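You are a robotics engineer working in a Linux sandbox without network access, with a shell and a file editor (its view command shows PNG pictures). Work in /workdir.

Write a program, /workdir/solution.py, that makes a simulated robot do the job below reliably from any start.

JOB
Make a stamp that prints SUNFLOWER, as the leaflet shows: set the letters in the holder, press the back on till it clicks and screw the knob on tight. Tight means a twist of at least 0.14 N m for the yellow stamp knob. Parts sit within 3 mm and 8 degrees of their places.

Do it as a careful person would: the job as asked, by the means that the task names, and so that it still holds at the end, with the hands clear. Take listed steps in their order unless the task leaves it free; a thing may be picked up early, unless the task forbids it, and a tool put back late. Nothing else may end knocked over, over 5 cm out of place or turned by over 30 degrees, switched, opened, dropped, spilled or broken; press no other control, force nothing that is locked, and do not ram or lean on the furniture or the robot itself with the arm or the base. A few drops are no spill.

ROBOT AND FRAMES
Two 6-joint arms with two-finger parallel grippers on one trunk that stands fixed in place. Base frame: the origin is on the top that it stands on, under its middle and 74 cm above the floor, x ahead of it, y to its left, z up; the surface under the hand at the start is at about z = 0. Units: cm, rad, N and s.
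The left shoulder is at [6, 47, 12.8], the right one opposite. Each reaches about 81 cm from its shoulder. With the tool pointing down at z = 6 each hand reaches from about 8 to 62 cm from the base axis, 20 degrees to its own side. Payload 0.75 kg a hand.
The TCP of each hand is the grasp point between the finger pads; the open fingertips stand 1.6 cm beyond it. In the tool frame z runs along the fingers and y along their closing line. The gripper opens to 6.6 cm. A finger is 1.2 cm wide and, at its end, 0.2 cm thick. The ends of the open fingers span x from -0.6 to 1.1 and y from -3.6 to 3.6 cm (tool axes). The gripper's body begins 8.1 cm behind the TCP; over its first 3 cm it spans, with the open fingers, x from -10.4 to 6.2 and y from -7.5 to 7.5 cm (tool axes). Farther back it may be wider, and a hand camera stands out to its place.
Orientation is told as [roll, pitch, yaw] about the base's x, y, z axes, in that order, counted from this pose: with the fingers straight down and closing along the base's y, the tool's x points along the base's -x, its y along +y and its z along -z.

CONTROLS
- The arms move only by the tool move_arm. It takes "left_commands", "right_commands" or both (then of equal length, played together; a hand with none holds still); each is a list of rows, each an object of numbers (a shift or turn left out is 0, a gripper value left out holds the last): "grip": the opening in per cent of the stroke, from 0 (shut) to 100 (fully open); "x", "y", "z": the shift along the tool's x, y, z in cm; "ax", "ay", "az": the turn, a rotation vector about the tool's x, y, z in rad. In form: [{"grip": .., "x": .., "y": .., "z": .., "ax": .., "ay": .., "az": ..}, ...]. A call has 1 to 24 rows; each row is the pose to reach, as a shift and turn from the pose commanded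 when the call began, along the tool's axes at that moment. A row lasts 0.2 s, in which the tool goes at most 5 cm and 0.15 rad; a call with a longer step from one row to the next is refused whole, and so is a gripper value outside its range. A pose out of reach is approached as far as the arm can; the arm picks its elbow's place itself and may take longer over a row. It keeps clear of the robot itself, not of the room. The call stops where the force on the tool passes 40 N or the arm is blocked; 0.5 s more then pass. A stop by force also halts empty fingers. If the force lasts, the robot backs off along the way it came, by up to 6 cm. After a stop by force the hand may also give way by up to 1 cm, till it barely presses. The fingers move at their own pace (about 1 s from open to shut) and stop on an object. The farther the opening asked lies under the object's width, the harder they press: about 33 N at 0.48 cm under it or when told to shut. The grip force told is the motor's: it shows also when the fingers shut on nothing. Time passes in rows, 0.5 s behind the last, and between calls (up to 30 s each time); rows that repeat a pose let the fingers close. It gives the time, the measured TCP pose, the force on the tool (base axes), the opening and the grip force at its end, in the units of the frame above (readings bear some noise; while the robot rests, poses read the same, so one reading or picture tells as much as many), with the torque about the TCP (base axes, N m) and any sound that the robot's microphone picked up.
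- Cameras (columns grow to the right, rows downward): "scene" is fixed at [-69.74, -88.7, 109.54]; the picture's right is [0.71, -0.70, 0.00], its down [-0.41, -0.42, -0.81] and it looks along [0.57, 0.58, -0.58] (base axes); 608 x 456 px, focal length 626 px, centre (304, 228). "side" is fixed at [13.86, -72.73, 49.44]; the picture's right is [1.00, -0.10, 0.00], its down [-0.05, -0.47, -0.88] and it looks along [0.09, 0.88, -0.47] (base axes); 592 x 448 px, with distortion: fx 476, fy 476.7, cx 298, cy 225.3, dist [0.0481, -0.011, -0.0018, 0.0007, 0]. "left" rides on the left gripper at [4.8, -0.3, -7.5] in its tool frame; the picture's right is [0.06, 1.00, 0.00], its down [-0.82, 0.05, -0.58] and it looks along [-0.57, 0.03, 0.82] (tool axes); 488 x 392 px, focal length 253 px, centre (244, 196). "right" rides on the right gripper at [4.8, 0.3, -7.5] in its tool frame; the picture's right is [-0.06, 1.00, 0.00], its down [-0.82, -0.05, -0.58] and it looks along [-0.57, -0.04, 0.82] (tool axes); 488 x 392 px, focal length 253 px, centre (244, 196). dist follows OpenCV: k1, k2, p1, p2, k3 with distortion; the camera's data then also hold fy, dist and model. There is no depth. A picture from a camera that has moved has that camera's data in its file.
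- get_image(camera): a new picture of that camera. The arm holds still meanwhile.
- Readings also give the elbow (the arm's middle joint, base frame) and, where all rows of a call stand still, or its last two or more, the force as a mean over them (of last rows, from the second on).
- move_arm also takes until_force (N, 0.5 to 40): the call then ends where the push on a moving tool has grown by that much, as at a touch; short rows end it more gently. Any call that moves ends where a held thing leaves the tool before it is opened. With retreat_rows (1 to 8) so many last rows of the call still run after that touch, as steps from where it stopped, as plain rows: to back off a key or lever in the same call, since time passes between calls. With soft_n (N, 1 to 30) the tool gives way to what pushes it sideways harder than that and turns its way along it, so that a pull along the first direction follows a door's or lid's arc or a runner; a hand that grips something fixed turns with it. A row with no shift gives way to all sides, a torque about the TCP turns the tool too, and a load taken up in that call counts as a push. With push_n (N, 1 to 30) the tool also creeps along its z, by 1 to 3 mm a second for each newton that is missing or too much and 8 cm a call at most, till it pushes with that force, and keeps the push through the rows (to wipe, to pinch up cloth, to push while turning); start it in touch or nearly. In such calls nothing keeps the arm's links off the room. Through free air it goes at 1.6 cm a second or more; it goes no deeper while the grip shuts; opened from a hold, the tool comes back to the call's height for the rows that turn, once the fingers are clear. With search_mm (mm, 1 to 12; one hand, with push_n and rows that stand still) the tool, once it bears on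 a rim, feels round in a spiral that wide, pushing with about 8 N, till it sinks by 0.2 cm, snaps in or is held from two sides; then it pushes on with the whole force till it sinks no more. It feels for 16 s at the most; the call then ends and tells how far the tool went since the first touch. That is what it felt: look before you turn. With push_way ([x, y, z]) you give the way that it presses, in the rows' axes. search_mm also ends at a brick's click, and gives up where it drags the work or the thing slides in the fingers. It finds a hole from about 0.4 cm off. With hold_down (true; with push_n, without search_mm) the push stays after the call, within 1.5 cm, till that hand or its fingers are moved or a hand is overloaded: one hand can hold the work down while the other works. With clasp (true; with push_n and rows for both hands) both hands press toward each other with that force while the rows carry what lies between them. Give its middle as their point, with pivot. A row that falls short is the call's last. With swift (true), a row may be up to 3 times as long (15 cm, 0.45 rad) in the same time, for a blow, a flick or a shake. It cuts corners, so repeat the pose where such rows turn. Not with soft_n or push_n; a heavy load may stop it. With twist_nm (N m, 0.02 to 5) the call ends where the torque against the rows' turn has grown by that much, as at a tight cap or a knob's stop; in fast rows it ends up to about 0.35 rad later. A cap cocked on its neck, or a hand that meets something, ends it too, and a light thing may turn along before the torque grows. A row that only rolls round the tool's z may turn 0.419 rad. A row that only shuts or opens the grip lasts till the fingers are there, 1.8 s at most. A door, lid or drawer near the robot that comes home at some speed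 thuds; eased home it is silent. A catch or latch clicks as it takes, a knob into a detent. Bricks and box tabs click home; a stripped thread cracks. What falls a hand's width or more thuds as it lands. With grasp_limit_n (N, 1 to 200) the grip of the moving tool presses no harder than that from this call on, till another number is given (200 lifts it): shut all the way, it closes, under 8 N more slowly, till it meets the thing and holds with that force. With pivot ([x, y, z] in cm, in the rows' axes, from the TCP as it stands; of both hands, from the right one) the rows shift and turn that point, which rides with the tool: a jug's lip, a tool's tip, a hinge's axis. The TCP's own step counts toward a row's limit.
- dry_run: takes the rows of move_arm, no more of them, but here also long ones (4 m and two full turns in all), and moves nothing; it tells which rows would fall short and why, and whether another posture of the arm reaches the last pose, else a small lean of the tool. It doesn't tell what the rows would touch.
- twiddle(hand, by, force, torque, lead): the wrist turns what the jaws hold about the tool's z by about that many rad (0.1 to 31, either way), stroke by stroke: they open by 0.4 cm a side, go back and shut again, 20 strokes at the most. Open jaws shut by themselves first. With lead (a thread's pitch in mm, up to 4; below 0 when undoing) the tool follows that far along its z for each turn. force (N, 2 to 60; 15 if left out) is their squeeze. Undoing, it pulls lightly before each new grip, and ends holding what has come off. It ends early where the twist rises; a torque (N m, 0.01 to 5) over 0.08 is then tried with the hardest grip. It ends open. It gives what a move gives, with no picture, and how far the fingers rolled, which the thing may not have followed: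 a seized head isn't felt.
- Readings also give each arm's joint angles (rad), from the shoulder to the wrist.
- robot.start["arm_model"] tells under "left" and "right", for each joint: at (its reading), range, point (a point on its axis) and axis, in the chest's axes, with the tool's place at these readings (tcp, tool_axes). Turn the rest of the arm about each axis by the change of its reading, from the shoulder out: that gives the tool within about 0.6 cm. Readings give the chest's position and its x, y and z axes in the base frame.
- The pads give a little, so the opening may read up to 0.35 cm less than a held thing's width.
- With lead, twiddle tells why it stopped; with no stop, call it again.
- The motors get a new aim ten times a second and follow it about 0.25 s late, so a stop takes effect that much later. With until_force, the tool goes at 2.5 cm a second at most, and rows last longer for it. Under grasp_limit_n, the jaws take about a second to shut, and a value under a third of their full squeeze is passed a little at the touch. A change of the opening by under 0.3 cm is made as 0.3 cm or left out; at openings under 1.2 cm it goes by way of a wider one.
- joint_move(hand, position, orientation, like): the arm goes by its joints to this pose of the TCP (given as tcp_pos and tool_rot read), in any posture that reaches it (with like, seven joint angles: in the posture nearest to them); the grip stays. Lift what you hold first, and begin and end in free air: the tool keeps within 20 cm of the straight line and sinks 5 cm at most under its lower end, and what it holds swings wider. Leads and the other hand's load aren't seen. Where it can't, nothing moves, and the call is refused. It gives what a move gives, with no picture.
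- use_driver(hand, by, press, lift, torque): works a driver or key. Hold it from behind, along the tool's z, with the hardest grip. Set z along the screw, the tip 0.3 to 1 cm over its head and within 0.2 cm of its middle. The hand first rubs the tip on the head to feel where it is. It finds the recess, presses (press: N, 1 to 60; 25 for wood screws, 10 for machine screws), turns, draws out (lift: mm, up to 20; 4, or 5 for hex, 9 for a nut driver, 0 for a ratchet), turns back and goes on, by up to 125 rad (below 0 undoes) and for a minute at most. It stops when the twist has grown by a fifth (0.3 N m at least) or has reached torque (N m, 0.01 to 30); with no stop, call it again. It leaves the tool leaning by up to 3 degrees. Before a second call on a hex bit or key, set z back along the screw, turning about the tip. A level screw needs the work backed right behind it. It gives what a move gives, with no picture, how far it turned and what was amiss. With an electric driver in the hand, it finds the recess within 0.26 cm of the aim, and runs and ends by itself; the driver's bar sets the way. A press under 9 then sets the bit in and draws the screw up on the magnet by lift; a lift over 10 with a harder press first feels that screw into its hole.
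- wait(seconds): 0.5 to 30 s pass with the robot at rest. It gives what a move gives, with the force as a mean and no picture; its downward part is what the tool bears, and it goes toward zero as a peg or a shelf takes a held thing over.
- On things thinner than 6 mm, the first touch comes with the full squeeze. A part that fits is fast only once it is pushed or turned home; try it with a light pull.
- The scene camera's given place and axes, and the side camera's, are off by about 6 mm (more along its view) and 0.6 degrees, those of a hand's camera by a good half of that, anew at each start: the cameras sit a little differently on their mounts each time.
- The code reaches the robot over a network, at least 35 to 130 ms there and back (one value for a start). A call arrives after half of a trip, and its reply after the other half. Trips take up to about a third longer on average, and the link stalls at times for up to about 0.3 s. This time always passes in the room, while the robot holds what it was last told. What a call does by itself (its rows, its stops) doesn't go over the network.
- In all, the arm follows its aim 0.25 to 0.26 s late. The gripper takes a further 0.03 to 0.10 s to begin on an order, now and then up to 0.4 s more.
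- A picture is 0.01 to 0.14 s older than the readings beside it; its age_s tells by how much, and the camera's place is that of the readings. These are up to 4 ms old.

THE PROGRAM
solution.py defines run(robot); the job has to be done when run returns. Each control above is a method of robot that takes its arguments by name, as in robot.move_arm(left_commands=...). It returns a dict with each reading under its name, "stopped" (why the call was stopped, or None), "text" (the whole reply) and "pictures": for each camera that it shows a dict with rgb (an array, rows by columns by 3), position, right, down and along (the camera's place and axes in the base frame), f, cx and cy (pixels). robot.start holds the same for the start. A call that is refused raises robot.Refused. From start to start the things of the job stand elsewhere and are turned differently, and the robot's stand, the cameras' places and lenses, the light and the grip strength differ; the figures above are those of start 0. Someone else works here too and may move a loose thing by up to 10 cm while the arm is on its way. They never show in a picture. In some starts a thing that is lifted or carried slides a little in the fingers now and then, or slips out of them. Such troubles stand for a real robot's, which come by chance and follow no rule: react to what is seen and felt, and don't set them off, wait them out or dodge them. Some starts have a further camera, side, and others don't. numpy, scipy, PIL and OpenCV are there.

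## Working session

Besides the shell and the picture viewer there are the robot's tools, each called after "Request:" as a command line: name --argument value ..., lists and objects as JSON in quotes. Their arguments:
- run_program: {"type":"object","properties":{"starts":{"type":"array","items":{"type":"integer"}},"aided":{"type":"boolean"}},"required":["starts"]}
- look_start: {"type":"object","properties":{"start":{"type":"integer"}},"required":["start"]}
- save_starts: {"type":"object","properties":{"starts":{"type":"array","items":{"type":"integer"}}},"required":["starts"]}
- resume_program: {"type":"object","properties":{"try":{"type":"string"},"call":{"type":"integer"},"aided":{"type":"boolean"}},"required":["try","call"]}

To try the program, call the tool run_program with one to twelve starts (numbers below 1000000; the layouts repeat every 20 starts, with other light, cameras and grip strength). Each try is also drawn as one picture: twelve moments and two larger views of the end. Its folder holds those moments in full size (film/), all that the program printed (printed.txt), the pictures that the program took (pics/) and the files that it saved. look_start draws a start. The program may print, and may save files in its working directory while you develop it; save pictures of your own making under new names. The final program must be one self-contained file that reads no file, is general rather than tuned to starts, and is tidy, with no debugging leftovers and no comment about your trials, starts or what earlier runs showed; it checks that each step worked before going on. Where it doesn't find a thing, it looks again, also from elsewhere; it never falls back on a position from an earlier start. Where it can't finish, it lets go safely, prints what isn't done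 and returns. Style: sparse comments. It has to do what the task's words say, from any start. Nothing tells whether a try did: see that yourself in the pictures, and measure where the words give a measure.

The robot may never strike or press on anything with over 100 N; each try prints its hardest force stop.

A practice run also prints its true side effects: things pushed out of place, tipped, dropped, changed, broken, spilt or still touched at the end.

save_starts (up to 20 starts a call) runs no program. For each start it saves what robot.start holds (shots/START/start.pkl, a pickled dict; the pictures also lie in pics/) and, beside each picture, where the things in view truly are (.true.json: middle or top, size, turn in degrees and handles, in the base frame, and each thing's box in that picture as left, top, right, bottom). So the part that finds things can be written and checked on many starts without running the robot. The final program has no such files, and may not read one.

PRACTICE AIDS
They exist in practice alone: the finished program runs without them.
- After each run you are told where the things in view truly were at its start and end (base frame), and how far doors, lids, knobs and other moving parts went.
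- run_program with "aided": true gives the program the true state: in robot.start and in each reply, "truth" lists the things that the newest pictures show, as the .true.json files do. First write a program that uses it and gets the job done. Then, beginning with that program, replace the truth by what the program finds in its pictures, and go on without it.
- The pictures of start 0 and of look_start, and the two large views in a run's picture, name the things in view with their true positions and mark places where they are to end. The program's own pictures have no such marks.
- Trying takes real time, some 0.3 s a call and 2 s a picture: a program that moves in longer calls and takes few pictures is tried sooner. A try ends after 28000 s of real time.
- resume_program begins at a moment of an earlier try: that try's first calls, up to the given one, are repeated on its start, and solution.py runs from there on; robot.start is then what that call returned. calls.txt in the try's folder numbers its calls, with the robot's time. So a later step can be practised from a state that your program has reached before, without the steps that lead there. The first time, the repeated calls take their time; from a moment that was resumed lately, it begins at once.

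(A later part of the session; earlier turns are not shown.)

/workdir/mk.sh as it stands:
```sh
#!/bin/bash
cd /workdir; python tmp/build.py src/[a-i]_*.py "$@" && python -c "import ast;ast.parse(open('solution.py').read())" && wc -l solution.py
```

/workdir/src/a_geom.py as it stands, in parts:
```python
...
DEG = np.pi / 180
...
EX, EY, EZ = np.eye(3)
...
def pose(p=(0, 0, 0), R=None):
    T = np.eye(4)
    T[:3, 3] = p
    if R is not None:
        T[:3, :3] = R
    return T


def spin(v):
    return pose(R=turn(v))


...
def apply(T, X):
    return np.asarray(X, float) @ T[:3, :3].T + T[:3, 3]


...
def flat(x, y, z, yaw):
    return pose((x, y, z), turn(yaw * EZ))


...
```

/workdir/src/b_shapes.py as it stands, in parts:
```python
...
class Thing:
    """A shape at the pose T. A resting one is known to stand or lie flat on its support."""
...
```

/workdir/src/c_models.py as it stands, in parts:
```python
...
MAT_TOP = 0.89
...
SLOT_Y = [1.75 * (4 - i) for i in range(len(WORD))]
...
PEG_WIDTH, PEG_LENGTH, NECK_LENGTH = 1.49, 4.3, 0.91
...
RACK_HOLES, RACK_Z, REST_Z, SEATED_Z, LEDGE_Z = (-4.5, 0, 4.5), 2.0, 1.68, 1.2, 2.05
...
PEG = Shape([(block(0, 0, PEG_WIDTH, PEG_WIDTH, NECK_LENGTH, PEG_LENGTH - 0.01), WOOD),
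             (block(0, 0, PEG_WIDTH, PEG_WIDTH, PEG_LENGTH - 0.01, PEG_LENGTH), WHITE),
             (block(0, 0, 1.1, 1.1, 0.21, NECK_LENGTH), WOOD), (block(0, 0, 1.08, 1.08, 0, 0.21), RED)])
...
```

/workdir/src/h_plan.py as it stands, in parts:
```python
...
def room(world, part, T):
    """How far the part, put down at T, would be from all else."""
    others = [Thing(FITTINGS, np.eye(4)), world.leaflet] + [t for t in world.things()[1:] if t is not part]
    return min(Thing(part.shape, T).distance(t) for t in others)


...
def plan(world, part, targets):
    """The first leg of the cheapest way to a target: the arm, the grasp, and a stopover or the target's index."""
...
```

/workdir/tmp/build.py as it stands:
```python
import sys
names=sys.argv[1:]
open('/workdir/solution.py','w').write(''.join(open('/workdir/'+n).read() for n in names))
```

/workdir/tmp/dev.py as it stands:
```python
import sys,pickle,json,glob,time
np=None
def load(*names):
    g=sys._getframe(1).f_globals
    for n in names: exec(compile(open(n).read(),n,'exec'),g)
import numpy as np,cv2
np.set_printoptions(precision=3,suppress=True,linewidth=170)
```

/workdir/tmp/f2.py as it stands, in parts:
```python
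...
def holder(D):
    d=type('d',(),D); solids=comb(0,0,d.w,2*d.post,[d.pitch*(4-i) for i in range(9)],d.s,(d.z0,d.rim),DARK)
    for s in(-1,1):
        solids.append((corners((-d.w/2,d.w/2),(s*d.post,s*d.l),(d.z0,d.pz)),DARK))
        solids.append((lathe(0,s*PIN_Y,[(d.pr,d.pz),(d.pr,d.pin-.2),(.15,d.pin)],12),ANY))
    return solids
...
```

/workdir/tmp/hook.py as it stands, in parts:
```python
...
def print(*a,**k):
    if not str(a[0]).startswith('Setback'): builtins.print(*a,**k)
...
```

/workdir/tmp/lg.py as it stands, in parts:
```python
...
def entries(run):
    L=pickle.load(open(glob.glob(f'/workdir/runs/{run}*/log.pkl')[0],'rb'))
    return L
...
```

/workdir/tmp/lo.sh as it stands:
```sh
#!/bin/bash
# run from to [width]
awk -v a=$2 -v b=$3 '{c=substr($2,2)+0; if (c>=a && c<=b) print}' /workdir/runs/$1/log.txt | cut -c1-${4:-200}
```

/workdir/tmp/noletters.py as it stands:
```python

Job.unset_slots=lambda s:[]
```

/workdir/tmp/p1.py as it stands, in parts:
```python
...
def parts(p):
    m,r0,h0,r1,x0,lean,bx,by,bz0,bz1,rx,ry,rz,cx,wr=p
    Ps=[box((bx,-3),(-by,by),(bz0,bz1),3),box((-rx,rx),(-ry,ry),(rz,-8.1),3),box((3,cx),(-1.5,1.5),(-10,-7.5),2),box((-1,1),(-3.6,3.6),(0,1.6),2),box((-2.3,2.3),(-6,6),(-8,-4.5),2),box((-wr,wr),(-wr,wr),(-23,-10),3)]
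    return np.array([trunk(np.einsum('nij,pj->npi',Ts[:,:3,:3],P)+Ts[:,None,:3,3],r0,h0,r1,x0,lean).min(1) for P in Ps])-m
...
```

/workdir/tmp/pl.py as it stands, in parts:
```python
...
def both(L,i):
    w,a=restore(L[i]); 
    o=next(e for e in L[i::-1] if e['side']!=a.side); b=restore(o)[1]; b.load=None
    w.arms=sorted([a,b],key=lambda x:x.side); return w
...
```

```bash
cd /workdir/tmp; cat pl.py; cat > pl2.py <<'EOF'
from pl import *
import time
L=entries(sys.argv[1]); w=both(L,int(sys.argv[2])); rng=np.random.default_rng(int(sys.argv[3])); near=float(sys.argv[4])
print(len([p for p in w.parts if p.fitted]),'fitted',len(w.parts))
for a in w.arms: a.load=None
slot=len([p for p in w.parts if p.fitted]); targets=[w.holder.T@flat(0,SLOT_Y[slot],SEATED_Z,0)]
n=0
while n<int(sys.argv[5]):
    T=spin(rng.uniform(0,6.28)*EZ)@spin(np.pi/2*EY)@spin(rng.integers(4)*np.pi/2*EZ)
    if rng.random()<.4: T=spin((np.pi/2*rng.choice([-1,1])+rng.normal()*.25)*EZ)@spin(np.pi/2*EY)@spin(rng.integers(4)*np.pi/2*EZ)
    x,y=rng.uniform(-14,1),rng.uniform(-26,26) if rng.random()<.4 else rng.uniform(-12,12)
    T=pose(np.r_[x,y,MAT_TOP+PEG_WIDTH/2]-apply(T,PEG.middle))@T; p=Thing(PEG,T)
    r=room(w,p,T)
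    if not 0.02<r<near or abs(x+7.5)<1.5 and abs(y)<10: continue
    w.parts.append(p); t=time.process_time(); leg=plan(w,p,targets); w.parts.remove(p); n+=1
    print(f'({x:.1f},{y:.1f}) ax{np.arctan2(T[1,2],T[0,2])/DEG:.0f} room{r:.2f}', 'NONE' if not leg else f'{leg[0].side[0]} c{leg[1].cost:.1f} down{-(T@leg[1].T)[2,2]:.2f}',f'{time.process_time()-t:.0f}s')
EOF
(python pl2.py 024_start21 40 0 0.9 16 > /tmp/o1.txt 2>&1 & python pl2.py 024_start30 52 1 0.9 16 > /tmp/o2.txt 2>&1; wait); paste /tmp/o1.txt /tmp/o2.txt | column -t -s$'\t'
```

```text
from replay import *
def both(L,i):
    w,a=restore(L[i]); 
    o=next(e for e in L[i::-1] if e['side']!=a.side); b=restore(o)[1]; b.load=None
    w.arms=sorted([a,b],key=lambda x:x.side); return w
if __name__=='__main__':
    L=entries(sys.argv[1]); w=both(L,int(sys.argv[2])); want=sys.argv[3]
    np.set_printoptions(precision=2,suppress=True,linewidth=160)
    print([(label(p),p.middle().round(1).tolist()) for p in w.parts if not p.fitted])
    part=next(p for p in w.parts if label(p).lower().startswith(want.lower()) and len(label(p))<=max(2,len(want))); print(part.T,part.resting)
    G=GRASPS[part.shape]; tools=part.T@np.array([g.T for g in G])
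    low=tools[...,2,:3]@HAND_POINTS.T+tools[...,2,3:]
    us=(tools[...,2,2]<-0.45)&(low.min(1)>ground(tools[...,:3,3])-0.3)
    for i in np.nonzero(tools[:,2,2]<-0.45)[0]:
        c=[strain(a,tools[i:i+1])[0] for a in w.arms]
        print(i,us[i],round(low[i].min(),2),'z',tools[i,:3,2],np.array(c),np.array([clearance(w,a,tools[i],G[i].width+0.7,part) for a in w.arms]),'in part',G[i].T[:3,2],G[i].T[:3,1])bash: column: command not found
```

```bash
paste /tmp/o1.txt /tmp/o2.txt | cut -c1-140
```

```text
4 fitted 14	6 fitted 14
(-10.6,-11.0) ax87 room0.15 r c1.1 down0.99 25s	(-10.9,13.0) ax163 room0.88 l c0.2 down0.87 1s
(-4.2,10.5) ax-75 room0.28 l c1.1 down0.98 22s	(-4.6,2.7) ax-87 room0.70 l c2.0 down1.00 2s
(-11.0,-0.3) ax33 room0.07 r c0.5 down0.97 2s	(-0.9,-5.4) ax-105 room0.25 l c2.0 down1.00 2s
(-0.3,8.7) ax-179 room0.06 l c0.2 down0.97 3s	(-3.2,-5.2) ax3 room0.34 l c0.2 down0.97 2s
(-4.3,-10.2) ax-95 room0.27 r c1.5 down0.95 18s	(-4.1,14.0) ax-29 room0.18 l c0.0 down0.87 1s
(-5.3,24.7) ax-95 room0.04 l c1.3 down0.99 18s	(-11.1,-6.2) ax123 room0.32 l c0.2 down0.87 1s
(-7.6,-15.9) ax102 room0.09 NONE 22s	(-7.4,21.1) ax103 room0.04 l c1.2 down1.00 14s
(-3.6,7.7) ax-115 room0.85 l c1.4 down1.00 10s	(-11.6,-8.3) ax67 room0.86 l c2.0 down1.00 2s
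(0.9,17.2) ax91 room0.63 l c2.0 down1.00 3s	(0.4,7.1) ax69 room0.88 l c0.2 down0.87 1s
(0.4,11.5) ax62 room0.10 l c1.4 down0.97 19s	(-4.2,-11.2) ax35 room0.07 l c0.2 down0.87 1s
(-3.6,5.6) ax149 room0.35 l c0.2 down0.97 2s	(-4.3,-3.6) ax-100 room0.78 l c2.0 down1.00 2s
(-0.5,2.5) ax66 room0.71 l c1.4 down0.98 8s	(-14.0,-23.0) ax50 room0.60 r c0.2 down0.97 1s
(-11.1,8.8) ax-101 room0.49 r c0.5 down0.87 3s	(-11.0,-0.3) ax-61 room0.57 l c0.5 down0.87 2s
(-3.9,4.5) ax2 room0.15 l c0.2 down0.87 2s	(-6.5,17.3) ax135 room0.02 l c0.5 down0.97 2s
(-11.8,12.3) ax-74 room0.60 l c0.2 down0.97 2s	(-11.0,-5.5) ax-158 room0.05 l c0.2 down1.00 2s
(-11.3,-5.5) ax151 room0.36 r c0.2 down0.97 3s	(0.9,17.0) ax61 room0.80 l c0.2 down0.87 1s
```

```bash
cd /workdir; ./mk.sh tmp/hook.py tmp/drop.py tmp/noletters.py
```

```text
2161 solution.py
```

Request:
run_program --starts '[60,61,63,64,66,69,72,73]' --aided true

```text
start 60: the program ran to its end; ended at 2603 s after 901 calls; force stops 0; side effects: stamp holder tipped; picture: runs/026_start60/film.png
truly, at the start (base frame, cm): letter o peg middle [45.2, 13.8, 3.1], turned 159.0 degrees; letter f peg middle [33.3, 33.3, 3.1], turned -78.0 degrees; letter s peg middle [39.5, -11.0, 3.1], turned -136.0 degrees; letter w peg middle [31.9, -9.4, 3.1], turned 165.0 degrees; letter e peg middle [17.5, 8.4, 2.2], turned -113.0 degrees; letter r peg middle [29.5, 27.0, 3.1], turned 16.0 degrees; letter n peg middle [19.6, 19.5, 2.2], turned -80.0 degrees; letter l peg middle [25.0, -0.5, 3.1], turned -165.0 degrees; letter u peg middle [17.3, -19.6, 2.2], turned 101.0 degrees; stamp back middle [44.5, -2.8, 2.0], turned -91.0 degrees; yellow stamp knob middle [34.3, 6.8, 2.7], turned -151.0 degrees; letter y peg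 middle [33.5, -18.5, 3.3], turned -90.0 degrees; letter a peg middle [33.5, 24.5, 3.3], turned -90.0 degrees; letter holder middle [29.0, 3.0, 4.1], turned -90.0 degrees; letter d peg middle [26.5, 29.0, 3.3], turned -90.0 degrees; stamp board middle [36.5, 3.0, 1.4], turned -90.0 degrees
truly, at the end (base frame, cm): letter o peg middle [45.2, 13.8, 3.1], turned 159.0 degrees; letter f peg middle [33.3, 33.3, 3.1], turned -78.0 degrees; letter s peg middle [39.5, -11.0, 3.1], turned -136.0 degrees; letter w peg middle [31.9, -9.4, 3.1], turned 165.0 degrees; letter e peg middle [17.5, 8.4, 2.2], turned -113.0 degrees; letter r peg middle [29.5, 27.0, 3.1], turned 16.0 degrees; letter n peg middle [19.6, 19.5, 2.2], turned -80.0 degrees; letter l peg middle [24.4, 2.2, 1.7], turned -166.0 degrees; letter u peg middle [17.3, -19.6, 2.2], turned 101.0 degrees; stamp back middle [33.4, 11.1, 3.7], turned -163.0 degrees; yellow stamp knob middle [34.1, 8.7, 3.7], turned -158.0 degrees; letter y peg middle [33.5, -18.5, 3.3], turned -90.0 degrees; letter d peg middle [26.5, 29.0, 3.3], turned -90.0 degrees; letter a peg middle [33.5, 24.5, 3.3], turned -90.0 degrees; letter holder middle [32.7, 13.5, 3.8], turned -163.0 degrees
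CUT
t2603 real2867 cpu422 looks314 ['25:it is not where it was seen', '43:DROP back', '160:DROP knob', '173:the place to put it down is ', '446:it was not found', '656:it was not found', '881:it was not found', '1120:it was not found', '1307:the fingers did not get roun', '1767:it was not found', '2023:it was not found', '2252:it was not found']

start 61: the program ran to its end; ended at 280 s after 41 calls; force stops 0; side effects: none; picture: runs/026_start61/film.png
truly, at the start (base frame, cm): letter o peg middle [43.8, 3.4, 3.1], turned -107.0 degrees; letter f peg middle [38.4, 35.7, 3.1], turned 5.0 degrees; letter s peg middle [44.9, -16.6, 3.1], turned 125.0 degrees; letter w peg middle [37.5, -19.5, 3.1], turned 110.0 degrees; letter e peg middle [29.0, 17.1, 3.1], turned 127.0 degrees; letter r peg middle [21.6, 24.3, 3.1], turned 16.0 degrees; letter n peg middle [23.7, -21.1, 3.1], turned 0.0 degrees; letter l peg middle [28.9, -12.5, 3.1], turned 105.0 degrees; letter u peg middle [22.5, -5.7, 3.1], turned 59.0 degrees; stamp back middle [39.8, 14.8, 2.7], turned 87.0 degrees; yellow stamp knob middle [42.6, -10.1, 2.7], turned -76.0 degrees; letter y peg middle [33.5, -18.5, 3.3], turned -90.0 degrees; letter holder middle [29.0, 3.0, 4.1], turned -90.0 degrees; letter a peg middle [33.5, 24.5, 3.3], turned -90.0 degrees; stamp board middle [36.5, 3.0, 1.4], turned -90.0 degrees; letter d peg middle [26.5, 29.0, 3.3], turned -90.0 degrees
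truly, at the end (base frame, cm): letter o peg middle [43.8, 3.4, 3.1], turned -107.0 degrees; letter f peg middle [38.4, 35.7, 3.1], turned 5.0 degrees; letter s peg middle [44.9, -16.6, 3.1], turned 125.0 degrees; letter w peg middle [37.5, -19.5, 3.1], turned 110.0 degrees; letter e peg middle [29.0, 17.1, 3.1], turned 127.0 degrees; letter r peg middle [21.6, 24.3, 3.1], turned 16.0 degrees; letter n peg middle [23.7, -21.1, 3.1], turned 0.0 degrees; letter l peg middle [28.9, -12.5, 3.1], turned 105.0 degrees; letter u peg middle [22.5, -5.7, 3.1], turned 59.0 degrees; stamp back middle [36.3, 14.9, 1.8], turned 87.0 degrees; yellow stamp knob middle [42.6, -10.1, 2.7], turned -76.0 degrees; letter d peg middle [26.5, 29.0, 3.3], turned -90.0 degrees; letter a peg middle [33.5, 24.5, 3.3], turned -90.0 degrees; letter y peg middle [33.5, -18.5, 3.3], turned -90.0 degrees
Not done: the back is not on; the steps after that were left out.
t280 real480 cpu225 looks17 ['27:DROP back', '59:no way was found to grip and', '79:no way was found to grip and', '100:no way was found to grip and', '117:no way was found to grip and', '139:no way was found to grip and', '162:no way was found to grip and', '188:no way was found to grip and', '211:no way was found to grip and', '227:no way was found to grip and', '245:no way was found to grip and', '270:no way was found to grip and']

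start 63: the program ran to its end; ended at 332 s after 186 calls; force stops 0; side effects: none; picture: runs/026_start63/film.png
truly, at the start (base frame, cm): letter o peg middle [34.5, 12.7, 3.1], turned -47.0 degrees; letter f peg middle [32.8, 30.0, 3.1], turned 125.0 degrees; letter s peg middle [37.7, -15.5, 3.1], turned 18.0 degrees; letter w peg middle [31.5, -24.6, 3.1], turned -37.0 degrees; letter e peg middle [16.0, 10.6, 3.1], turned -160.0 degrees; letter r peg middle [16.8, 2.4, 3.1], turned -24.0 degrees; letter n peg middle [17.1, -2.1, 3.1], turned 38.0 degrees; letter l peg middle [25.6, -31.7, 3.1], turned 98.0 degrees; letter u peg middle [12.9, -10.9, 0.8], turned 88.0 degrees; stamp back middle [36.9, 5.0, 2.0], turned -16.0 degrees; yellow stamp knob middle [32.0, -11.3, 2.7], turned -180.0 degrees; letter y peg middle [28.5, -23.5, 3.3], turned -90.0 degrees; letter a peg middle [28.5, 19.5, 3.3], turned -90.0 degrees; letter d peg middle [21.5, 24.0, 3.3], turned -90.0 degrees; letter holder middle [24.0, -2.0, 4.1], turned -90.0 degrees; stamp board middle [31.5, -2.0, 1.4], turned -90.0 degrees
truly, at the end (base frame, cm): letter o peg middle [34.5, 12.7, 3.1], turned -47.0 degrees; letter f peg middle [32.8, 30.0, 3.1], turned 125.0 degrees; letter s peg middle [37.7, -15.5, 3.1], turned 18.0 degrees; letter w peg middle [31.5, -24.6, 3.1], turned -37.0 degrees; letter e peg middle [16.0, 10.6, 3.1], turned -160.0 degrees; letter r peg middle [16.8, 2.4, 3.1], turned -24.0 degrees; letter n peg middle [17.1, -2.1, 3.1], turned 38.0 degrees; letter l peg middle [25.6, -31.7, 3.1], turned 98.0 degrees; letter u peg middle [12.9, -10.9, 0.8], turned 88.0 degrees; stamp back middle [24.0, -1.9, 6.6], turned 90.0 degrees;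 yellow stamp knob middle [24.0, -1.9, 8.5], turned 44.0 degrees; letter y peg middle [28.5, -23.5, 3.3], turned -90.0 degrees; letter d peg middle [21.5, 24.0, 3.3], turned -90.0 degrees; letter a peg middle [28.5, 19.5, 3.3], turned -90.0 degrees
t332 real540 cpu54 looks36 ['21:it is not where it was seen', '35:it is not where it was seen', '55:DROP back', '130:DROP knob']

start 64: the program ran to its end; ended at 294 s after 176 calls; force stops 0; side effects: none; picture: runs/026_start64/film.png
truly, at the start (base frame, cm): letter o peg middle [47.9, -4.7, 3.1], turned 72.0 degrees; letter f peg middle [37.8, 28.3, 3.1], turned 77.0 degrees; letter s peg middle [32.9, 3.0, 3.1], turned -69.0 degrees; letter w peg middle [33.1, -29.4, 3.1], turned 66.0 degrees; letter e peg middle [19.1, 4.0, 2.2], turned 23.0 degrees; letter r peg middle [23.3, 8.5, 3.1], turned 110.0 degrees; letter n peg middle [21.2, -0.4, 3.1], turned -89.0 degrees; letter l peg middle [18.8, -7.5, 2.2], turned 66.0 degrees; letter u peg middle [17.7, -14.1, 2.2], turned -154.0 degrees; stamp back middle [41.7, -1.5, 2.3], turned -82.0 degrees; yellow stamp knob middle [34.4, 7.9, 2.7], turned 180.0 degrees; letter y peg middle [33.5, -18.5, 3.3], turned -90.0 degrees; letter a peg middle [33.5, 24.5, 3.3], turned -90.0 degrees; letter holder middle [29.0, 3.0, 4.1], turned -90.0 degrees; letter d peg middle [26.5, 29.0, 3.3], turned -90.0 degrees; stamp board middle [36.5, 3.0, 1.4], turned -90.0 degrees
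truly, at the end (base frame, cm): letter o peg middle [47.9, -4.7, 3.1], turned 72.0 degrees; letter f peg middle [37.8, 28.3, 3.1], turned 77.0 degrees; letter s peg middle [32.9, 3.0, 3.1], turned -69.0 degrees; letter w peg middle [33.1, -29.4, 3.1], turned 66.0 degrees; letter e peg middle [19.1, 4.0, 2.2], turned 23.0 degrees; letter r peg middle [23.3, 8.5, 3.1], turned 110.0 degrees; letter n peg middle [21.2, -0.4, 3.1], turned -89.0 degrees; letter l peg middle [18.8, -7.5, 2.2], turned 66.0 degrees; letter u peg middle [17.7, -14.1, 2.2], turned -154.0 degrees; stamp back middle [29.0, 3.0, 6.6], turned -90.0 degrees; yellow stamp knob middle [29.0, 3.0, 8.5], turned -64.0 degrees; letter d peg middle [26.5, 29.0, 3.3], turned -90.0 degrees; letter a peg middle [33.5, 24.5, 3.3], turned -90.0 degrees; letter y peg middle [33.5, -18.5, 3.3], turned -90.0 degrees
t294 real487 cpu46 looks36 ['48:DROP back', '118:DROP knob']

start 66: the program ran to its end; ended at 277 s after 155 calls; force stops 0; side effects: none; picture: runs/026_start66/film.png
truly, at the start (base frame, cm): letter o peg middle [47.4, -11.9, 3.1], turned 98.0 degrees; letter f peg middle [33.6, 23.0, 3.1], turned 113.0 degrees; letter s peg middle [38.1, -15.9, 3.1], turned -154.0 degrees; letter w peg middle [36.1, -38.8, 3.1], turned -96.0 degrees; letter e peg middle [19.6, 2.7, 2.2], turned -70.0 degrees; letter r peg middle [22.3, -10.1, 3.1], turned 24.0 degrees; letter n peg middle [28.3, -36.4, 3.1], turned -144.0 degrees; letter l peg middle [17.0, -0.9, 2.2], turned -165.0 degrees; letter u peg middle [19.7, -16.5, 2.2], turned 174.0 degrees; stamp back middle [36.5, -0.4, 2.0], turned 89.0 degrees; yellow stamp knob middle [45.9, -19.6, 2.7], turned -64.0 degrees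; letter y peg middle [33.5, -28.5, 3.3], turned -90.0 degrees; letter holder middle [29.0, -7.0, 4.1], turned -90.0 degrees; stamp board middle [36.5, -7.0, 1.4], turned -90.0 degrees; letter d peg middle [26.5, 19.0, 3.3], turned -90.0 degrees; letter a peg middle [33.5, 14.5, 3.3], turned -90.0 degrees
truly, at the end (base frame, cm): letter o peg middle [47.4, -11.9, 3.1], turned 98.0 degrees; letter f peg middle [33.6, 23.0, 3.1], turned 113.0 degrees; letter s peg middle [38.1, -15.9, 3.1], turned -154.0 degrees; letter w peg middle [36.1, -38.8, 3.1], turned -96.0 degrees; letter e peg middle [19.6, 2.7, 2.2], turned -70.0 degrees; letter r peg middle [22.3, -10.1, 3.1], turned 24.0 degrees; letter n peg middle [28.3, -36.4, 3.1], turned -144.0 degrees; letter l peg middle [17.0, -0.9, 2.2], turned -165.0 degrees; letter u peg middle [19.7, -16.5, 2.2], turned 174.0 degrees; stamp back middle [29.0, -7.0, 6.6], turned 90.0 degrees; yellow stamp knob middle [29.0, -7.0, 8.5], turned -180.0 degrees; letter y peg middle [33.5, -28.5, 3.3], turned -90.0 degrees; letter d peg middle [26.5, 19.0, 3.3], turned -90.0 degrees; letter a peg middle [33.5, 14.5, 3.3], turned -90.0 degrees
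t277 real444 cpu38 looks33 ['38:DROP back', '100:DROP knob']

start 69: the program ran to its end; ended at 287 s after 152 calls; force stops 0; side effects: none; picture: runs/026_start69/film.png
truly, at the start (base frame, cm): letter o peg middle [31.7, 19.5, 3.1], turned 94.0 degrees; letter f peg middle [31.9, 30.3, 3.1], turned 82.0 degrees; letter s peg middle [34.0, -21.1, 3.1], turned -115.0 degrees; letter w peg middle [28.6, -31.4, 3.1], turned 165.0 degrees; letter e peg middle [11.7, -15.3, 2.2], turned 2.0 degrees; letter r peg middle [12.6, -3.0, 2.2], turned 81.0 degrees; letter n peg middle [19.3, -3.6, 3.1], turned -177.0 degrees; letter l peg middle [25.4, -27.7, 3.1], turned 148.0 degrees; letter u peg middle [17.7, 4.5, 3.1], turned -9.0 degrees; stamp back middle [37.8, -0.5, 2.0], turned 149.0 degrees; yellow stamp knob middle [35.5, -9.8, 2.7], turned -98.0 degrees; letter y peg middle [28.5, -23.5, 3.3], turned -90.0 degrees; letter a peg middle [28.5, 19.5, 3.3], turned -90.0 degrees; letter holder middle [24.0, -2.0, 4.1], turned -90.0 degrees; stamp board middle [31.5, -2.0, 1.4], turned -90.0 degrees; letter d peg middle [21.5, 24.0, 3.3], turned -90.0 degrees
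truly, at the end (base frame, cm): letter o peg middle [31.7, 19.5, 3.1], turned 94.0 degrees; letter f peg middle [31.9, 30.3, 3.1], turned 82.0 degrees; letter s peg middle [34.0, -21.1, 3.1], turned -115.0 degrees; letter w peg middle [28.6, -31.4, 3.1], turned 165.0 degrees; letter e peg middle [11.7, -15.3, 2.2], turned 2.0 degrees; letter r peg middle [12.6, -3.0, 2.2], turned 81.0 degrees; letter n peg middle [19.3, -3.6, 3.1], turned -177.0 degrees; letter l peg middle [25.4, -27.7, 3.1], turned 148.0 degrees; letter u peg middle [17.7, 4.5, 3.1], turned -9.0 degrees; stamp back middle [24.0, -2.0, 6.6], turned 90.0 degrees; yellow stamp knob middle [24.0, -2.0, 8.5], turned 71.0 degrees; letter y peg middle [28.5, -23.5, 3.3], turned -90.0 degrees; letter d peg middle [21.5, 24.0, 3.3], turned -90.0 degrees; letter a peg middle [28.5, 19.5, 3.3], turned -90.0 degrees
t286 real457 cpu35 looks29 ['29:it is not where it was seen', '42:DROP back']

start 72: the program ran to its end; ended at 320 s after 191 calls; force stops 0; side effects: none; picture: runs/026_start72/film.png
truly, at the start (base frame, cm): letter o peg middle [45.5, 13.9, 3.1], turned 107.0 degrees; letter f peg middle [37.8, 38.0, 3.1], turned -137.0 degrees; letter s peg middle [46.8, -17.2, 3.1], turned 78.0 degrees; letter w peg middle [36.2, -28.2, 3.1], turned -116.0 degrees; letter e peg middle [25.2, -2.2, 3.1], turned -180.0 degrees; letter r peg middle [22.5, 5.7, 3.1], turned -158.0 degrees; letter n peg middle [24.3, 16.6, 3.1], turned 10.0 degrees; letter l peg middle [19.1, -1.8, 2.2], turned 15.0 degrees; letter u peg middle [29.4, -15.8, 3.1], turned 34.0 degrees; stamp back middle [39.5, 7.0, 2.8], turned -90.0 degrees; yellow stamp knob middle [43.3, -9.1, 2.7], turned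 67.0 degrees; letter y peg middle [33.5, -18.5, 3.3], turned -90.0 degrees; letter holder middle [29.0, 3.0, 4.1], turned -90.0 degrees; letter a peg middle [33.5, 24.5, 3.3], turned -90.0 degrees; stamp board middle [36.5, 3.0, 1.4], turned -90.0 degrees; letter d peg middle [26.5, 29.0, 3.3], turned -90.0 degrees
truly, at the end (base frame, cm): letter o peg middle [45.5, 13.9, 3.1], turned 107.0 degrees; letter f peg middle [37.8, 38.0, 3.1], turned -137.0 degrees; letter s peg middle [46.8, -17.2, 3.1], turned 78.0 degrees; letter w peg middle [36.2, -28.2, 3.1], turned -116.0 degrees; letter e peg middle [25.2, -2.2, 3.1], turned -180.0 degrees; letter r peg middle [22.5, 5.7, 3.1], turned -158.0 degrees; letter n peg middle [24.3, 16.6, 3.1], turned 10.0 degrees; letter l peg middle [19.1, -1.8, 2.2], turned 15.0 degrees; letter u peg middle [29.4, -15.8, 3.1], turned 34.0 degrees; stamp back middle [29.0, 3.1, 6.6], turned -90.0 degrees; yellow stamp knob middle [29.0, 3.1, 8.5], turned -138.0 degrees; letter d peg middle [26.5, 29.0, 3.3], turned -90.0 degrees; letter a peg middle [33.5, 24.5, 3.3], turned -90.0 degrees; letter y peg middle [33.5, -18.5, 3.3], turned -90.0 degrees
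t320 real504 cpu44 looks37 ['40:DROP back', '101:it is not where it was seen']

start 73: the program ran to its end; ended at 358 s after 218 calls; force stops 0; side effects: none; picture: runs/026_start73/film.png
truly, at the start (base frame, cm): letter o peg middle [38.1, -2.6, 3.1], turned 26.0 degrees; letter f peg middle [30.3, 30.5, 3.1], turned -21.0 degrees; letter s peg middle [34.9, -22.1, 3.1], turned 33.0 degrees; letter w peg middle [30.6, -31.6, 3.1], turned 95.0 degrees; letter e peg middle [12.7, 17.1, 2.2], turned -58.0 degrees; letter r peg middle [20.0, 4.3, 3.1], turned 15.0 degrees; letter n peg middle [17.2, -19.8, 3.1], turned -15.0 degrees; letter l peg middle [13.3, 3.4, 2.2], turned 82.0 degrees; letter u peg middle [20.1, -5.2, 3.1], turned -137.0 degrees; stamp back middle [35.0, 14.3, 2.5], turned 95.0 degrees; yellow stamp knob middle [28.5, 0.7, 2.7], turned 178.0 degrees; letter a peg middle [28.5, 19.5, 3.3], turned -90.0 degrees; letter holder middle [24.0, -2.0, 4.1], turned -90.0 degrees; stamp board middle [31.5, -2.0, 1.4], turned -90.0 degrees; letter y peg middle [28.5, -23.5, 3.3], turned -90.0 degrees; letter d peg middle [21.5, 24.0, 3.3], turned -90.0 degrees
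truly, at the end (base frame, cm): letter o peg middle [38.1, -2.6, 3.1], turned 26.0 degrees; letter f peg middle [30.3, 30.5, 3.1], turned -21.0 degrees; letter s peg middle [34.9, -22.1, 3.1], turned 33.0 degrees; letter w peg middle [30.6, -31.6, 3.1], turned 95.0 degrees; letter e peg middle [12.7, 17.1, 2.2], turned -58.0 degrees; letter r peg middle [20.0, 4.3, 3.1], turned 15.0 degrees; letter n peg middle [17.2, -19.8, 3.1], turned -15.0 degrees; letter l peg middle [13.3, 3.4, 2.2], turned 82.0 degrees; letter u peg middle [20.1, -5.2, 3.1], turned -137.0 degrees; stamp back middle [24.0, -2.0, 6.6], turned 90.0 degrees; yellow stamp knob middle [24.0, -2.0, 8.5], turned -132.0 degrees; letter y peg middle [28.5, -23.5, 3.3], turned -90.0 degrees; letter d peg middle [21.5, 24.0, 3.3], turned -90.0 degrees; letter a peg middle [28.5, 19.5, 3.3], turned -90.0 degrees
t358 real572 cpu55 looks47 ['41:DROP back', '143:DROP knob']
```

```bash
cd /workdir; tmp/lo.sh 026_start60 60 150 190; echo; tmp/lo.sh 026_start61 0 30 190
```

```text
 116.5 c60    lower [0.4, -0.3, 12.4, -7.0, -0.2, -4.2] [2.6, 5.1, -0.5]
 116.5 c60    before [0.4, -0.3, 12.4, -7.0, -0.2, -4.2] [2.6, 5.1, -0.5]
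 120.2 c62    felt [0.0, 0.5, 1.4, 0.8, 3.5, -2.5] [0.4, 0.6, 13.3]
 121.5 c63    bear 8 [0.3, 2.0, 9.7, -0.28, 0.17, 0.04] [-7.44, -0.05, 7.73]
 122.7 c64    bear 14 [0.4, 0.5, 9.9, -0.18, -0.05, -0.1] [-7.45, -0.06, 7.71]
 124.0 c65    bear 19 [-2.0, -0.3, 10.1, 0.23, -0.14, -0.05] [-7.46, -0.07, 7.7]
 125.2 c66    !! heard: snap
 125.2 c66    bear 23 [2.5, 3.8, 17.9, 0.04, -0.01, 0.0] [-7.48, -0.09, 7.58]
 126.4 c67    bear 10 [-1.6, -3.3, 12.3, 0.1, -0.04, 0.05] [-7.47, -0.09, 7.59]
 127.7 c68    bear 0 [-1.2, -5.6, 4.9, 0.13, -0.02, 0.03] [-7.47, -0.09, 7.6]
 130.5 c71 look 19 r 0.7s 0.85/414 h95 mv [-0.1, 0.1, -0.2] d?:0.78/d1 a?:1.00/a1 R:0.92/r1 f?:0.96/f1 knob:0.95/1 E:0.88/e1 L:0.98/l1
 130.5 c71 >> screw_knob
 130.5 c71 >> start_knob
 130.5 c71 PLAN knob [-2.19, 3.81, 2.64] up1.00 left pitch -0.03 cost 0.0 final 0.0s
 141.6 c75 look 20 l 0.6s 0.92/534 h55 mv [0.1, 0.1, -0.2] knob:1.00/1 W:0.84/w1
 145.1 c77 look 21 l 0.5s 0.88/378 h68 mv [-0.2, 0.1, -0.1] knob:1.00/1
 151.1 c82 look 22 l 0.6s 0.90/461 h59 mv [0.2, 0.4, -0.2] knob*:0.86/0 W:0.65/w1
 151.1 c82    picked 3.0 [0.5, -0.0, 0.0, -1.1, 4.5, 4.0]
 156.5 c84 look 23 l 0.7s 0.89/390 h50 mv [0.3, -0.6, -0.8] d?:0.94/d1 a?:0.92/a1 R:0.93/r1 f?:0.90/f1 knob*:0.92/1 L:0.92/l1
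 159.5 c85 DROP knob [-7.33, -0.08, 8.01]
 159.5 c85 SETBACK DROP knob ['line', 'follow', 'order', 'order']
 161.8 c88 look 24 l 1.3s 0.88/382 h46 mv [-0.0, -0.2, -0.2] d?:0.95/d1 a?:0.85/a1 R:0.91/r1 f?:0.95/f1 knob*:0.79/1 L:0.91/l1
 161.8 c88 >> put_down
 173.4 c92 look 25 l 2.7s 0.56/338 h8 mv [0.5, 0.6, 0.5] O:0.48/o1 knob*:0.48/4 y?:0.85/y1 S:0.91/s1 LOST L:0.06/l31
 173.4 c92 SETBACK the place to put it down is not free ['make', 'recover', 'g', 'put_down']
 178.3 c95 look 26 l 2.0s 0.55/340 h4 mv [0.2, 0.2, -0.1] O:0.79/o2 knob*:0.57/3 y?:0.76/y1 S:0.86/s1
 178.3 c95 >> put_down
 185.7 c97 look 27 l 1.0s 0.25/134 h0 mv [0.0, 0.0, 0.0] 
 189.4 c99 look 28 l 3.9s 0.35/177 h0 mv [-0.6, -0.6, 0.5] knob*:0.32/3 S:0.88/s1 LOST O:0.28/o2
 203.9 c104 look 29 l 4.4s 0.35/193 h0 mv [-0.3, 0.2, -0.0] S:0.89/s1 LOST knob:0.00/58
 203.9 c104 >> screw_knob
 203.9 c104 >> scan 8
 212.1 c106 look 30 l 3.0s 0.73/535 h17 mv [0.5, -0.0, -0.7] W:0.83/w1 E:0.89/e1 +N:0.00/n1 +o?:0.00/o1 +l?:0.00/l1
 212.1 c106 >> scan 8
 224.7 c109 look 31 r 0.9s 0.83/582 h3 mv [0.8, -0.5, 0.4] Y:0.82/y1 W:0.97/w1 S:0.87/s1 l?:0.69/l1 +u?:0.00/u1
 224.7 c109 >> scan 8
 234.1 c112 look 32 l 0.9s 0.84/622 h0 mv [0.0, -0.0, 1.1] R:0.86/r1 F:1.00/f1 o?:0.85/o1
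 234.1 c112 >> scan 8
 238.9 c114 look 33 l 2.0s 0.82/644 h3 mv [-0.3, -0.3, -0.6] A:0.92/a1 E:0.93/e1 N:1.00/n1 o?:0.43/o1
 238.9 c114 >> scan 8
 248.8 c117 look 34 r 0.3s 0.80/537 h0 mv [-1.5, -0.5, -1.1] S:0.38/s1 u?:0.88/u1
 248.8 c117 >> scan 8
 261.4 c121 look 35 l 2.0s 0.82/620 h6 mv [1.2, 0.1, 0.2] W:0.86/w1 S:0.92/s1
 261.4 c121 >> scan 8
 266.8 c123 look 36 l 2.3s 0.82/696 h4 mv [-0.1, 0.2, 0.1] A:0.98/a1 F:0.89/f1 W:0.86/w1 E:0.98/e1 N:1.00/n1 l?:1.00/l1
 266.8 c123 >> scan 8
 272.4 c125 look 37 l 3.2s 0.64/297 h20 mv [-0.4, -0.2, -0.0] Y:0.97/y1 W:0.86/w1 E:0.95/e1 u?:1.00/u1
 272.4 c125 >> scan 8
 272.4 c125 >> scan 2
 285.6 c128 look 38 r 0.6s 0.91/780 h4 mv [1.5, 0.4, 1.0] Y:0.92/y1 W:0.89/w1 l?:0.80/l1
 285.6 c128 >> scan 8
 285.6 c128 >> scan 2
 296.4 c131 look 39 l 1.0s 0.80/698 h1 mv [0.0, 0.3, 0.1] d?:0.98/d1 A:1.00/a1 R:0.87/r1 F:0.97/f1 E:1.00/e1 N:1.00/n1 o?:0.43/o1 l?:0.91/l1
 296.4 c131 >> scan 8
 296.4 c131 >> scan 2
 305.0 c134 look 40 l 0.8s 0.94/595 h0 mv [0.9, 0.1, 0.3] E:1.00/e1 N:0.98/n1 l?:0.76/l1
 305.0 c134 >> scan 8
 305.0 c134 >> scan 2
 310.2 c136 look 41 l 0.9s 0.89/711 h2 mv [-0.4, -0.3, -0.2] A:0.93/a1 R:1.00/r1 F:0.83/f1 O:0.83/o1
 310.2 c136 >> scan 8
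 310.2 c136 >> scan 2
 310.2 c136 >> scan 8
 313.6 c138 look 42 l 1.5s 0.82/665 h4 mv [0.6, 0.2, -0.3] d?:0.89/d1 A:0.93/a1 R:0.82/r1 N:1.00/n1 O:0.97/o1 l?:1.00/l1
 313.6 c138 >> scan 8
 327.9 c142 look 43 r 0.3s 0.92/598 h0 mv [-0.5, 0.2, -0.3] Y:0.98/y1 U:1.00/u1
 327.9 c142 >> scan 8
 334.8 c145 look 44 l 0.7s 0.92/597 h1 mv [-0.5, 0.4, 0.9] d?:0.98/d1 R:0.77/r1 F:0.93/f1 E:0.80/e2 N:0.99/n1
 334.8 c145 >> scan 8
 342.9 c148 look 45 r 1.0s 0.82/651 h4 mv [0.3, -0.6, -0.2] A:0.95/a1 R:0.24/r1 W:0.98/w1 E:0.92/e1 N:0.95/n1 l?:1.00/l1 +s?~:0.00/l108
 342.9 c148 >> scan 8
 347.4 c150 look 46 r 0.4s 0.88/568 h1 mv [0.1, 0.3, 0.5] Y:0.93/y1 W:0.93/w1 S:1.00/s1
 347.4 c150 >> scan 8

   0.0 c0 look 0 l 5.3s 0.68/559 h135 mv [-3.4, 9.8, 0.3] +a?:0.00/a1 +E:0.00/e1 +f?:0.00/f1 +o?:0.00/o1 +knob:0.00/1 +back~:0.00/0
   0.0 c0 look 1 r 1.0s 0.85/584 h100 mv [-7.1, 17.2, -0.7] knob:1.00/1 back~:1.00/0 +y?:0.00/y3 +L:0.00/l1 +w?:0.00/w1 +s?:0.00/s1
   0.0 c0 >> press_back
   0.0 c0 >> inspect back
  15.3 c5 look 2 l 0.4s 0.81/398 h28 mv [-0.3, 0.6, 0.5] O:0.71/o1 back~:0.73/1
  15.3 c5 PLAN back [3.32, 11.81, 2.76] up1.00 left pitch -4.57 cost 0 final 0.0s
  19.2 c8 look 3 l 1.6s 0.78/545 h38 mv [0.1, 0.1, -0.5] E:0.73/e1 O:0.75/o1 knob:0.97/1 back~:0.83/1 y?:0.52/y3 L:0.66/l1 w?:0.68/w1 s?:0.87/s1
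  23.2 c10 look 4 l 0.6s 0.78/387 h0 mv [-0.1, 0.2, 0.1] O:0.72/o1 knob:0.77/1 back~:0.85/0
  27.2 c12 DROP back [3.34, 11.72, 8.53]
  27.2 c12 SETBACK DROP back ['line', 'follow', 'order', 'order']
  32.7 c17 look 5 l 3.6s 0.75/697 h103 mv [0.0, 0.2, -0.2] E:0.79/e1 y?:0.63/y3 L:0.79/l1 w?:0.70/w1 +s?:0.00/u1 +r?:0.00/n2 +back~:0.00/1
  32.7 c17 >> press_back
  32.7 c17 >> inspect back
  58.8 c19 look 6 l 1.3s 0.78/463 h43 mv [0.4, -0.5, -0.2] A:0.94/a1 E:0.80/e1 back~:0.97/2 +d?:0.00/d1
  58.8 c19 SETBACK no way was found to grip and place it ['make', 'g', 'press_back', 'fetch']
  58.8 c19 >> press_back
  58.8 c19 >> inspect back
  78.7 c21 look 7 l 0.8s 0.83/407 h95 mv [-0.0, 0.4, 0.1] A:0.90/a1 E:0.83/e1 back~:0.77/1 d?:0.94/d1
  78.7 c21 SETBACK no way was found to grip and place it ['make', 'g', 'press_back', 'fetch']
  78.7 c21 >> press_back
  78.7 c21 >> inspect back
 100.1 c23 look 8 l 2.1s 0.87/565 h147 mv [0.2, -0.2, -0.1] E:0.90/e1 L:0.88/l1 l?:0.83/u1 n?:0.73/n1 back~:1.00/1 LOST O:0.29/o1
 100.1 c23 SETBACK no way was found to grip and place it ['make', 'g', 'press_back', 'fetch']
 100.1 c23 >> press_back
 100.1 c23 >> inspect back
 117.4 c25 look 9 l 2.0s 0.74/515 h58 mv [-0.2, 0.1, -0.1] E:0.87/e1 knob:0.97/1 y?:0.65/y3 L:0.81/l1 w?:0.73/w1 s?:0.94/s1 l?:0.73/u1 back~:1.00/1
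 117.4 c25 SETBACK no way was found to grip and place it ['make', 'g', 'press_back', 'fetch']
 117.4 c25 >> press_back
 117.4 c25 >> inspect back
 139.4 c27 look 10 l 1.2s 0.85/444 h79 mv [0.2, -0.0, 0.1] A:1.00/a1 E:0.79/e1 l?:1.00/u1 back~:0.95/1 d?:0.80/d1
 139.4 c27 SETBACK no way was found to grip and place it ['make', 'g', 'press_back', 'fetch']
 139.4 c27 >> press_back
 139.4 c27 >> inspect back
 162.0 c29 look 11 l 1.9s 0.77/398 h79 mv [0.1, 0.5, 0.0] A:0.93/a1 E:0.82/e1 back~:0.93/0 +R:0.00/r1
 162.0 c29 SETBACK no way was found to grip and place it ['make', 'g', 'press_back', 'fetch']
 162.0 c29 >> press_back
 162.0 c29 >> inspect back
```

View /workdir/runs/026_start60/film.png

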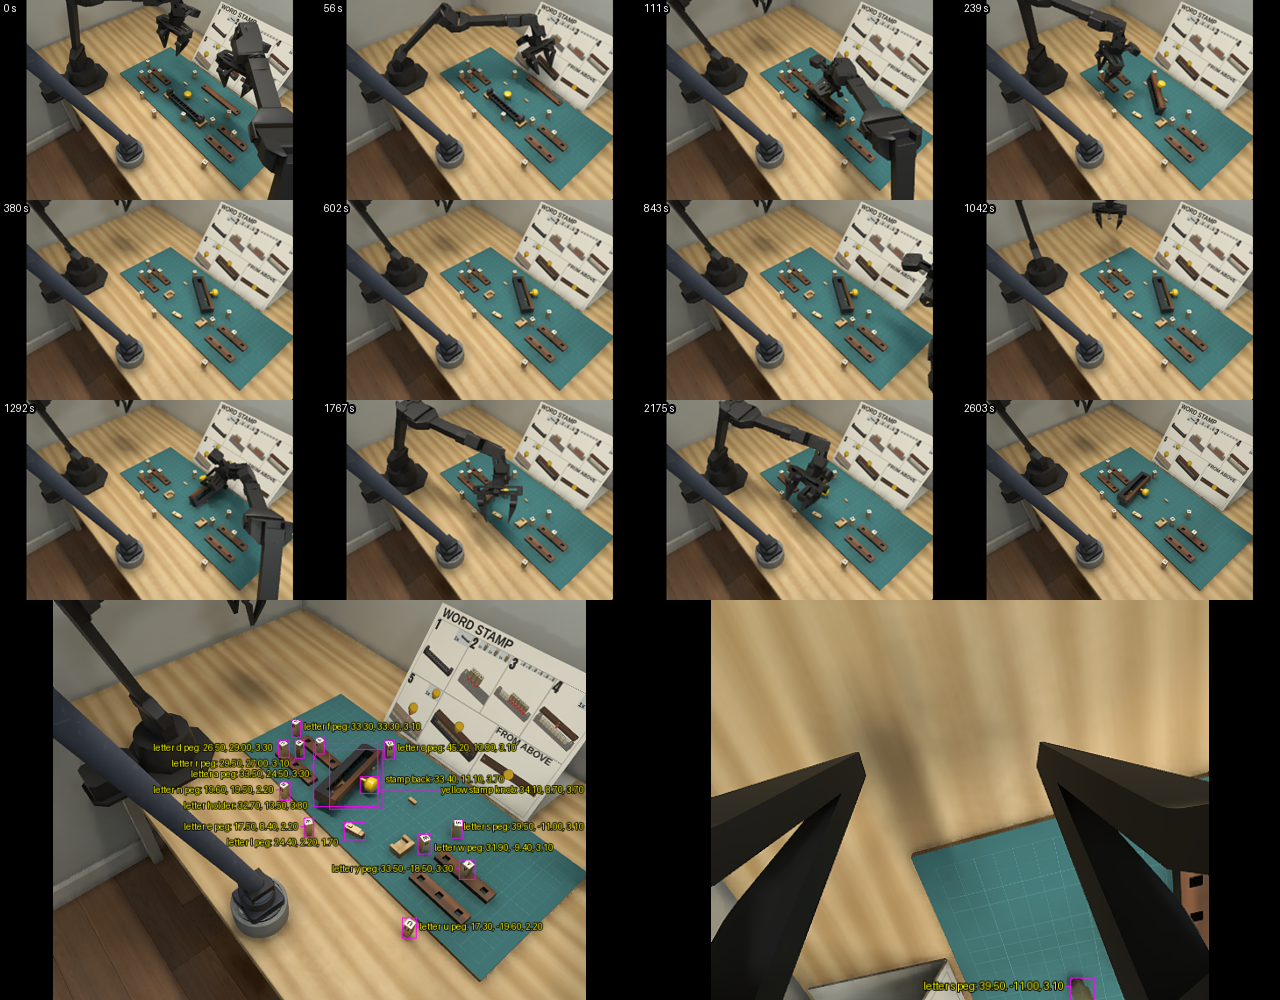

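```bash
cd /workdir; for s in 60 63 69 72; do grep -B3 -A3 "not where" runs/026_start$s/log.txt | grep "look\|SETB" | sed -E 's/ [A-Za-z]\??~?:[0-9.]+\/[a-z][0-9]+//g; s/ \+[A-Za-z]\??~?:[0-9.]+\/[a-z][0-9]+//g' | cut -c1-130; echo; done; cd tmp; python pl.py 026_start61 9 back | head -8 | cut -c1-200;  python lg.py 026_start61 1.3 2 8 10
```

```text
  22.2 c8 look 3 r 0.4s 0.82/419 h35 mv [0.4, -0.3, -0.2] back~:0.98/1
  25.4 c10 look 4 r 1.4s 0.66/330 h0 mv [-0.4, -0.3, -0.4] +back~:0.00/2 LOST back:0.00/56
  25.4 c10 SETBACK it is not where it was seen ['fetch', 'g', 'pick', 'recheck']
  35.2 c14 look 5 r 0.8s 0.83/332 h2 mv [-0.2, 0.2, 0.3] knob:0.96/1 back~:0.94/1

  18.2 c8 look 3 l 0.4s 0.92/429 h0 mv [0.1, 0.1, -0.2] back~:0.84/0
  21.3 c10 look 4 l 1.2s 0.73/314 h0 mv [-0.5, -0.6, -0.1] +back~:0.00/15 LOST back:0.00/46
  21.3 c10 SETBACK it is not where it was seen ['fetch', 'g', 'pick', 'recheck']
  35.1 c15 look 5 r 1.3s 0.79/356 h0 mv [1.4, -0.6, -0.5] knob:1.00/1 +back~:0.00/0 LOST back:0.63/15
  35.1 c15 SETBACK it is not where it was seen ['fetch', 'g', 'pick', 'recheck']
  38.6 c18 look 6 r 0.7s 0.90/399 h0 mv [-0.2, 0.2, 0.1] knob:0.98/1 back~:0.81/0

  24.8 c9 look 3 l 0.4s 0.78/301 h0 mv [1.2, -2.1, -0.3] knob:1.00/1 back~:0.86/5
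  28.8 c11 look 4 l 1.2s 0.68/265 h0 mv [-0.3, 0.1, 0.4] knob:1.00/1 +back~:0.00/1 LOST back:0.00/25
  28.8 c11 SETBACK it is not where it was seen ['fetch', 'g', 'pick', 'recheck']
  34.8 c15 look 5 l 0.3s 0.92/343 h0 mv [0.7, 0.5, -0.1] knob:0.98/1 back~:0.86/1

  97.7 c58 look 14 r 0.8s 0.82/493 h35 mv [0.4, 0.1, 1.0] knob:1.00/1
 101.2 c60 look 15 r 0.5s 0.75/421 h0 mv [-0.6, 0.6, -0.2] +knob:0.00/1 LOST knob:0.06/86
 101.2 c60 SETBACK it is not where it was seen ['fetch', 'g', 'pick', 'recheck']

[('A', [-3.0, 21.5, 3.2]), ('E', [-7.5, 14.1, 3.0]), ('f?', [1.9, 32.7, 3.0]), ('knob', [6.1, -13.1, 2.6]), ('y?', [-2.9, -21.5, 3.0]), ('L', [-7.6, -15.5, 3.0]), ('w?', [1.0, -22.4, 3.0]), ('s?', [8.
[[ 0.79 -0.06 -0.6   0.48]
 [-0.05 -1.    0.04 11.81]
 [-0.61 -0.   -0.8   2.68]
 [ 0.    0.    0.    1.  ]] False
90 True 0.64 z [ 0.66 -0.54 -0.53] [7.72  inf] [-1.11 -1.11] in part [ 0.87  0.5  -0.  ] [-0.  0. -1.]
91 True 0.62 z [ 0.66 -0.54 -0.53] [6.49  inf] [-1.24 -1.24] in part [ 0.87  0.5  -0.  ] [-0.  0. -1.]
92 True 0.78 z [ 0.75 -0.3  -0.59] [5.19  inf] [-0.89 -0.89] in part [ 0.97  0.26 -0.  ] [-0.  0. -1.]
```

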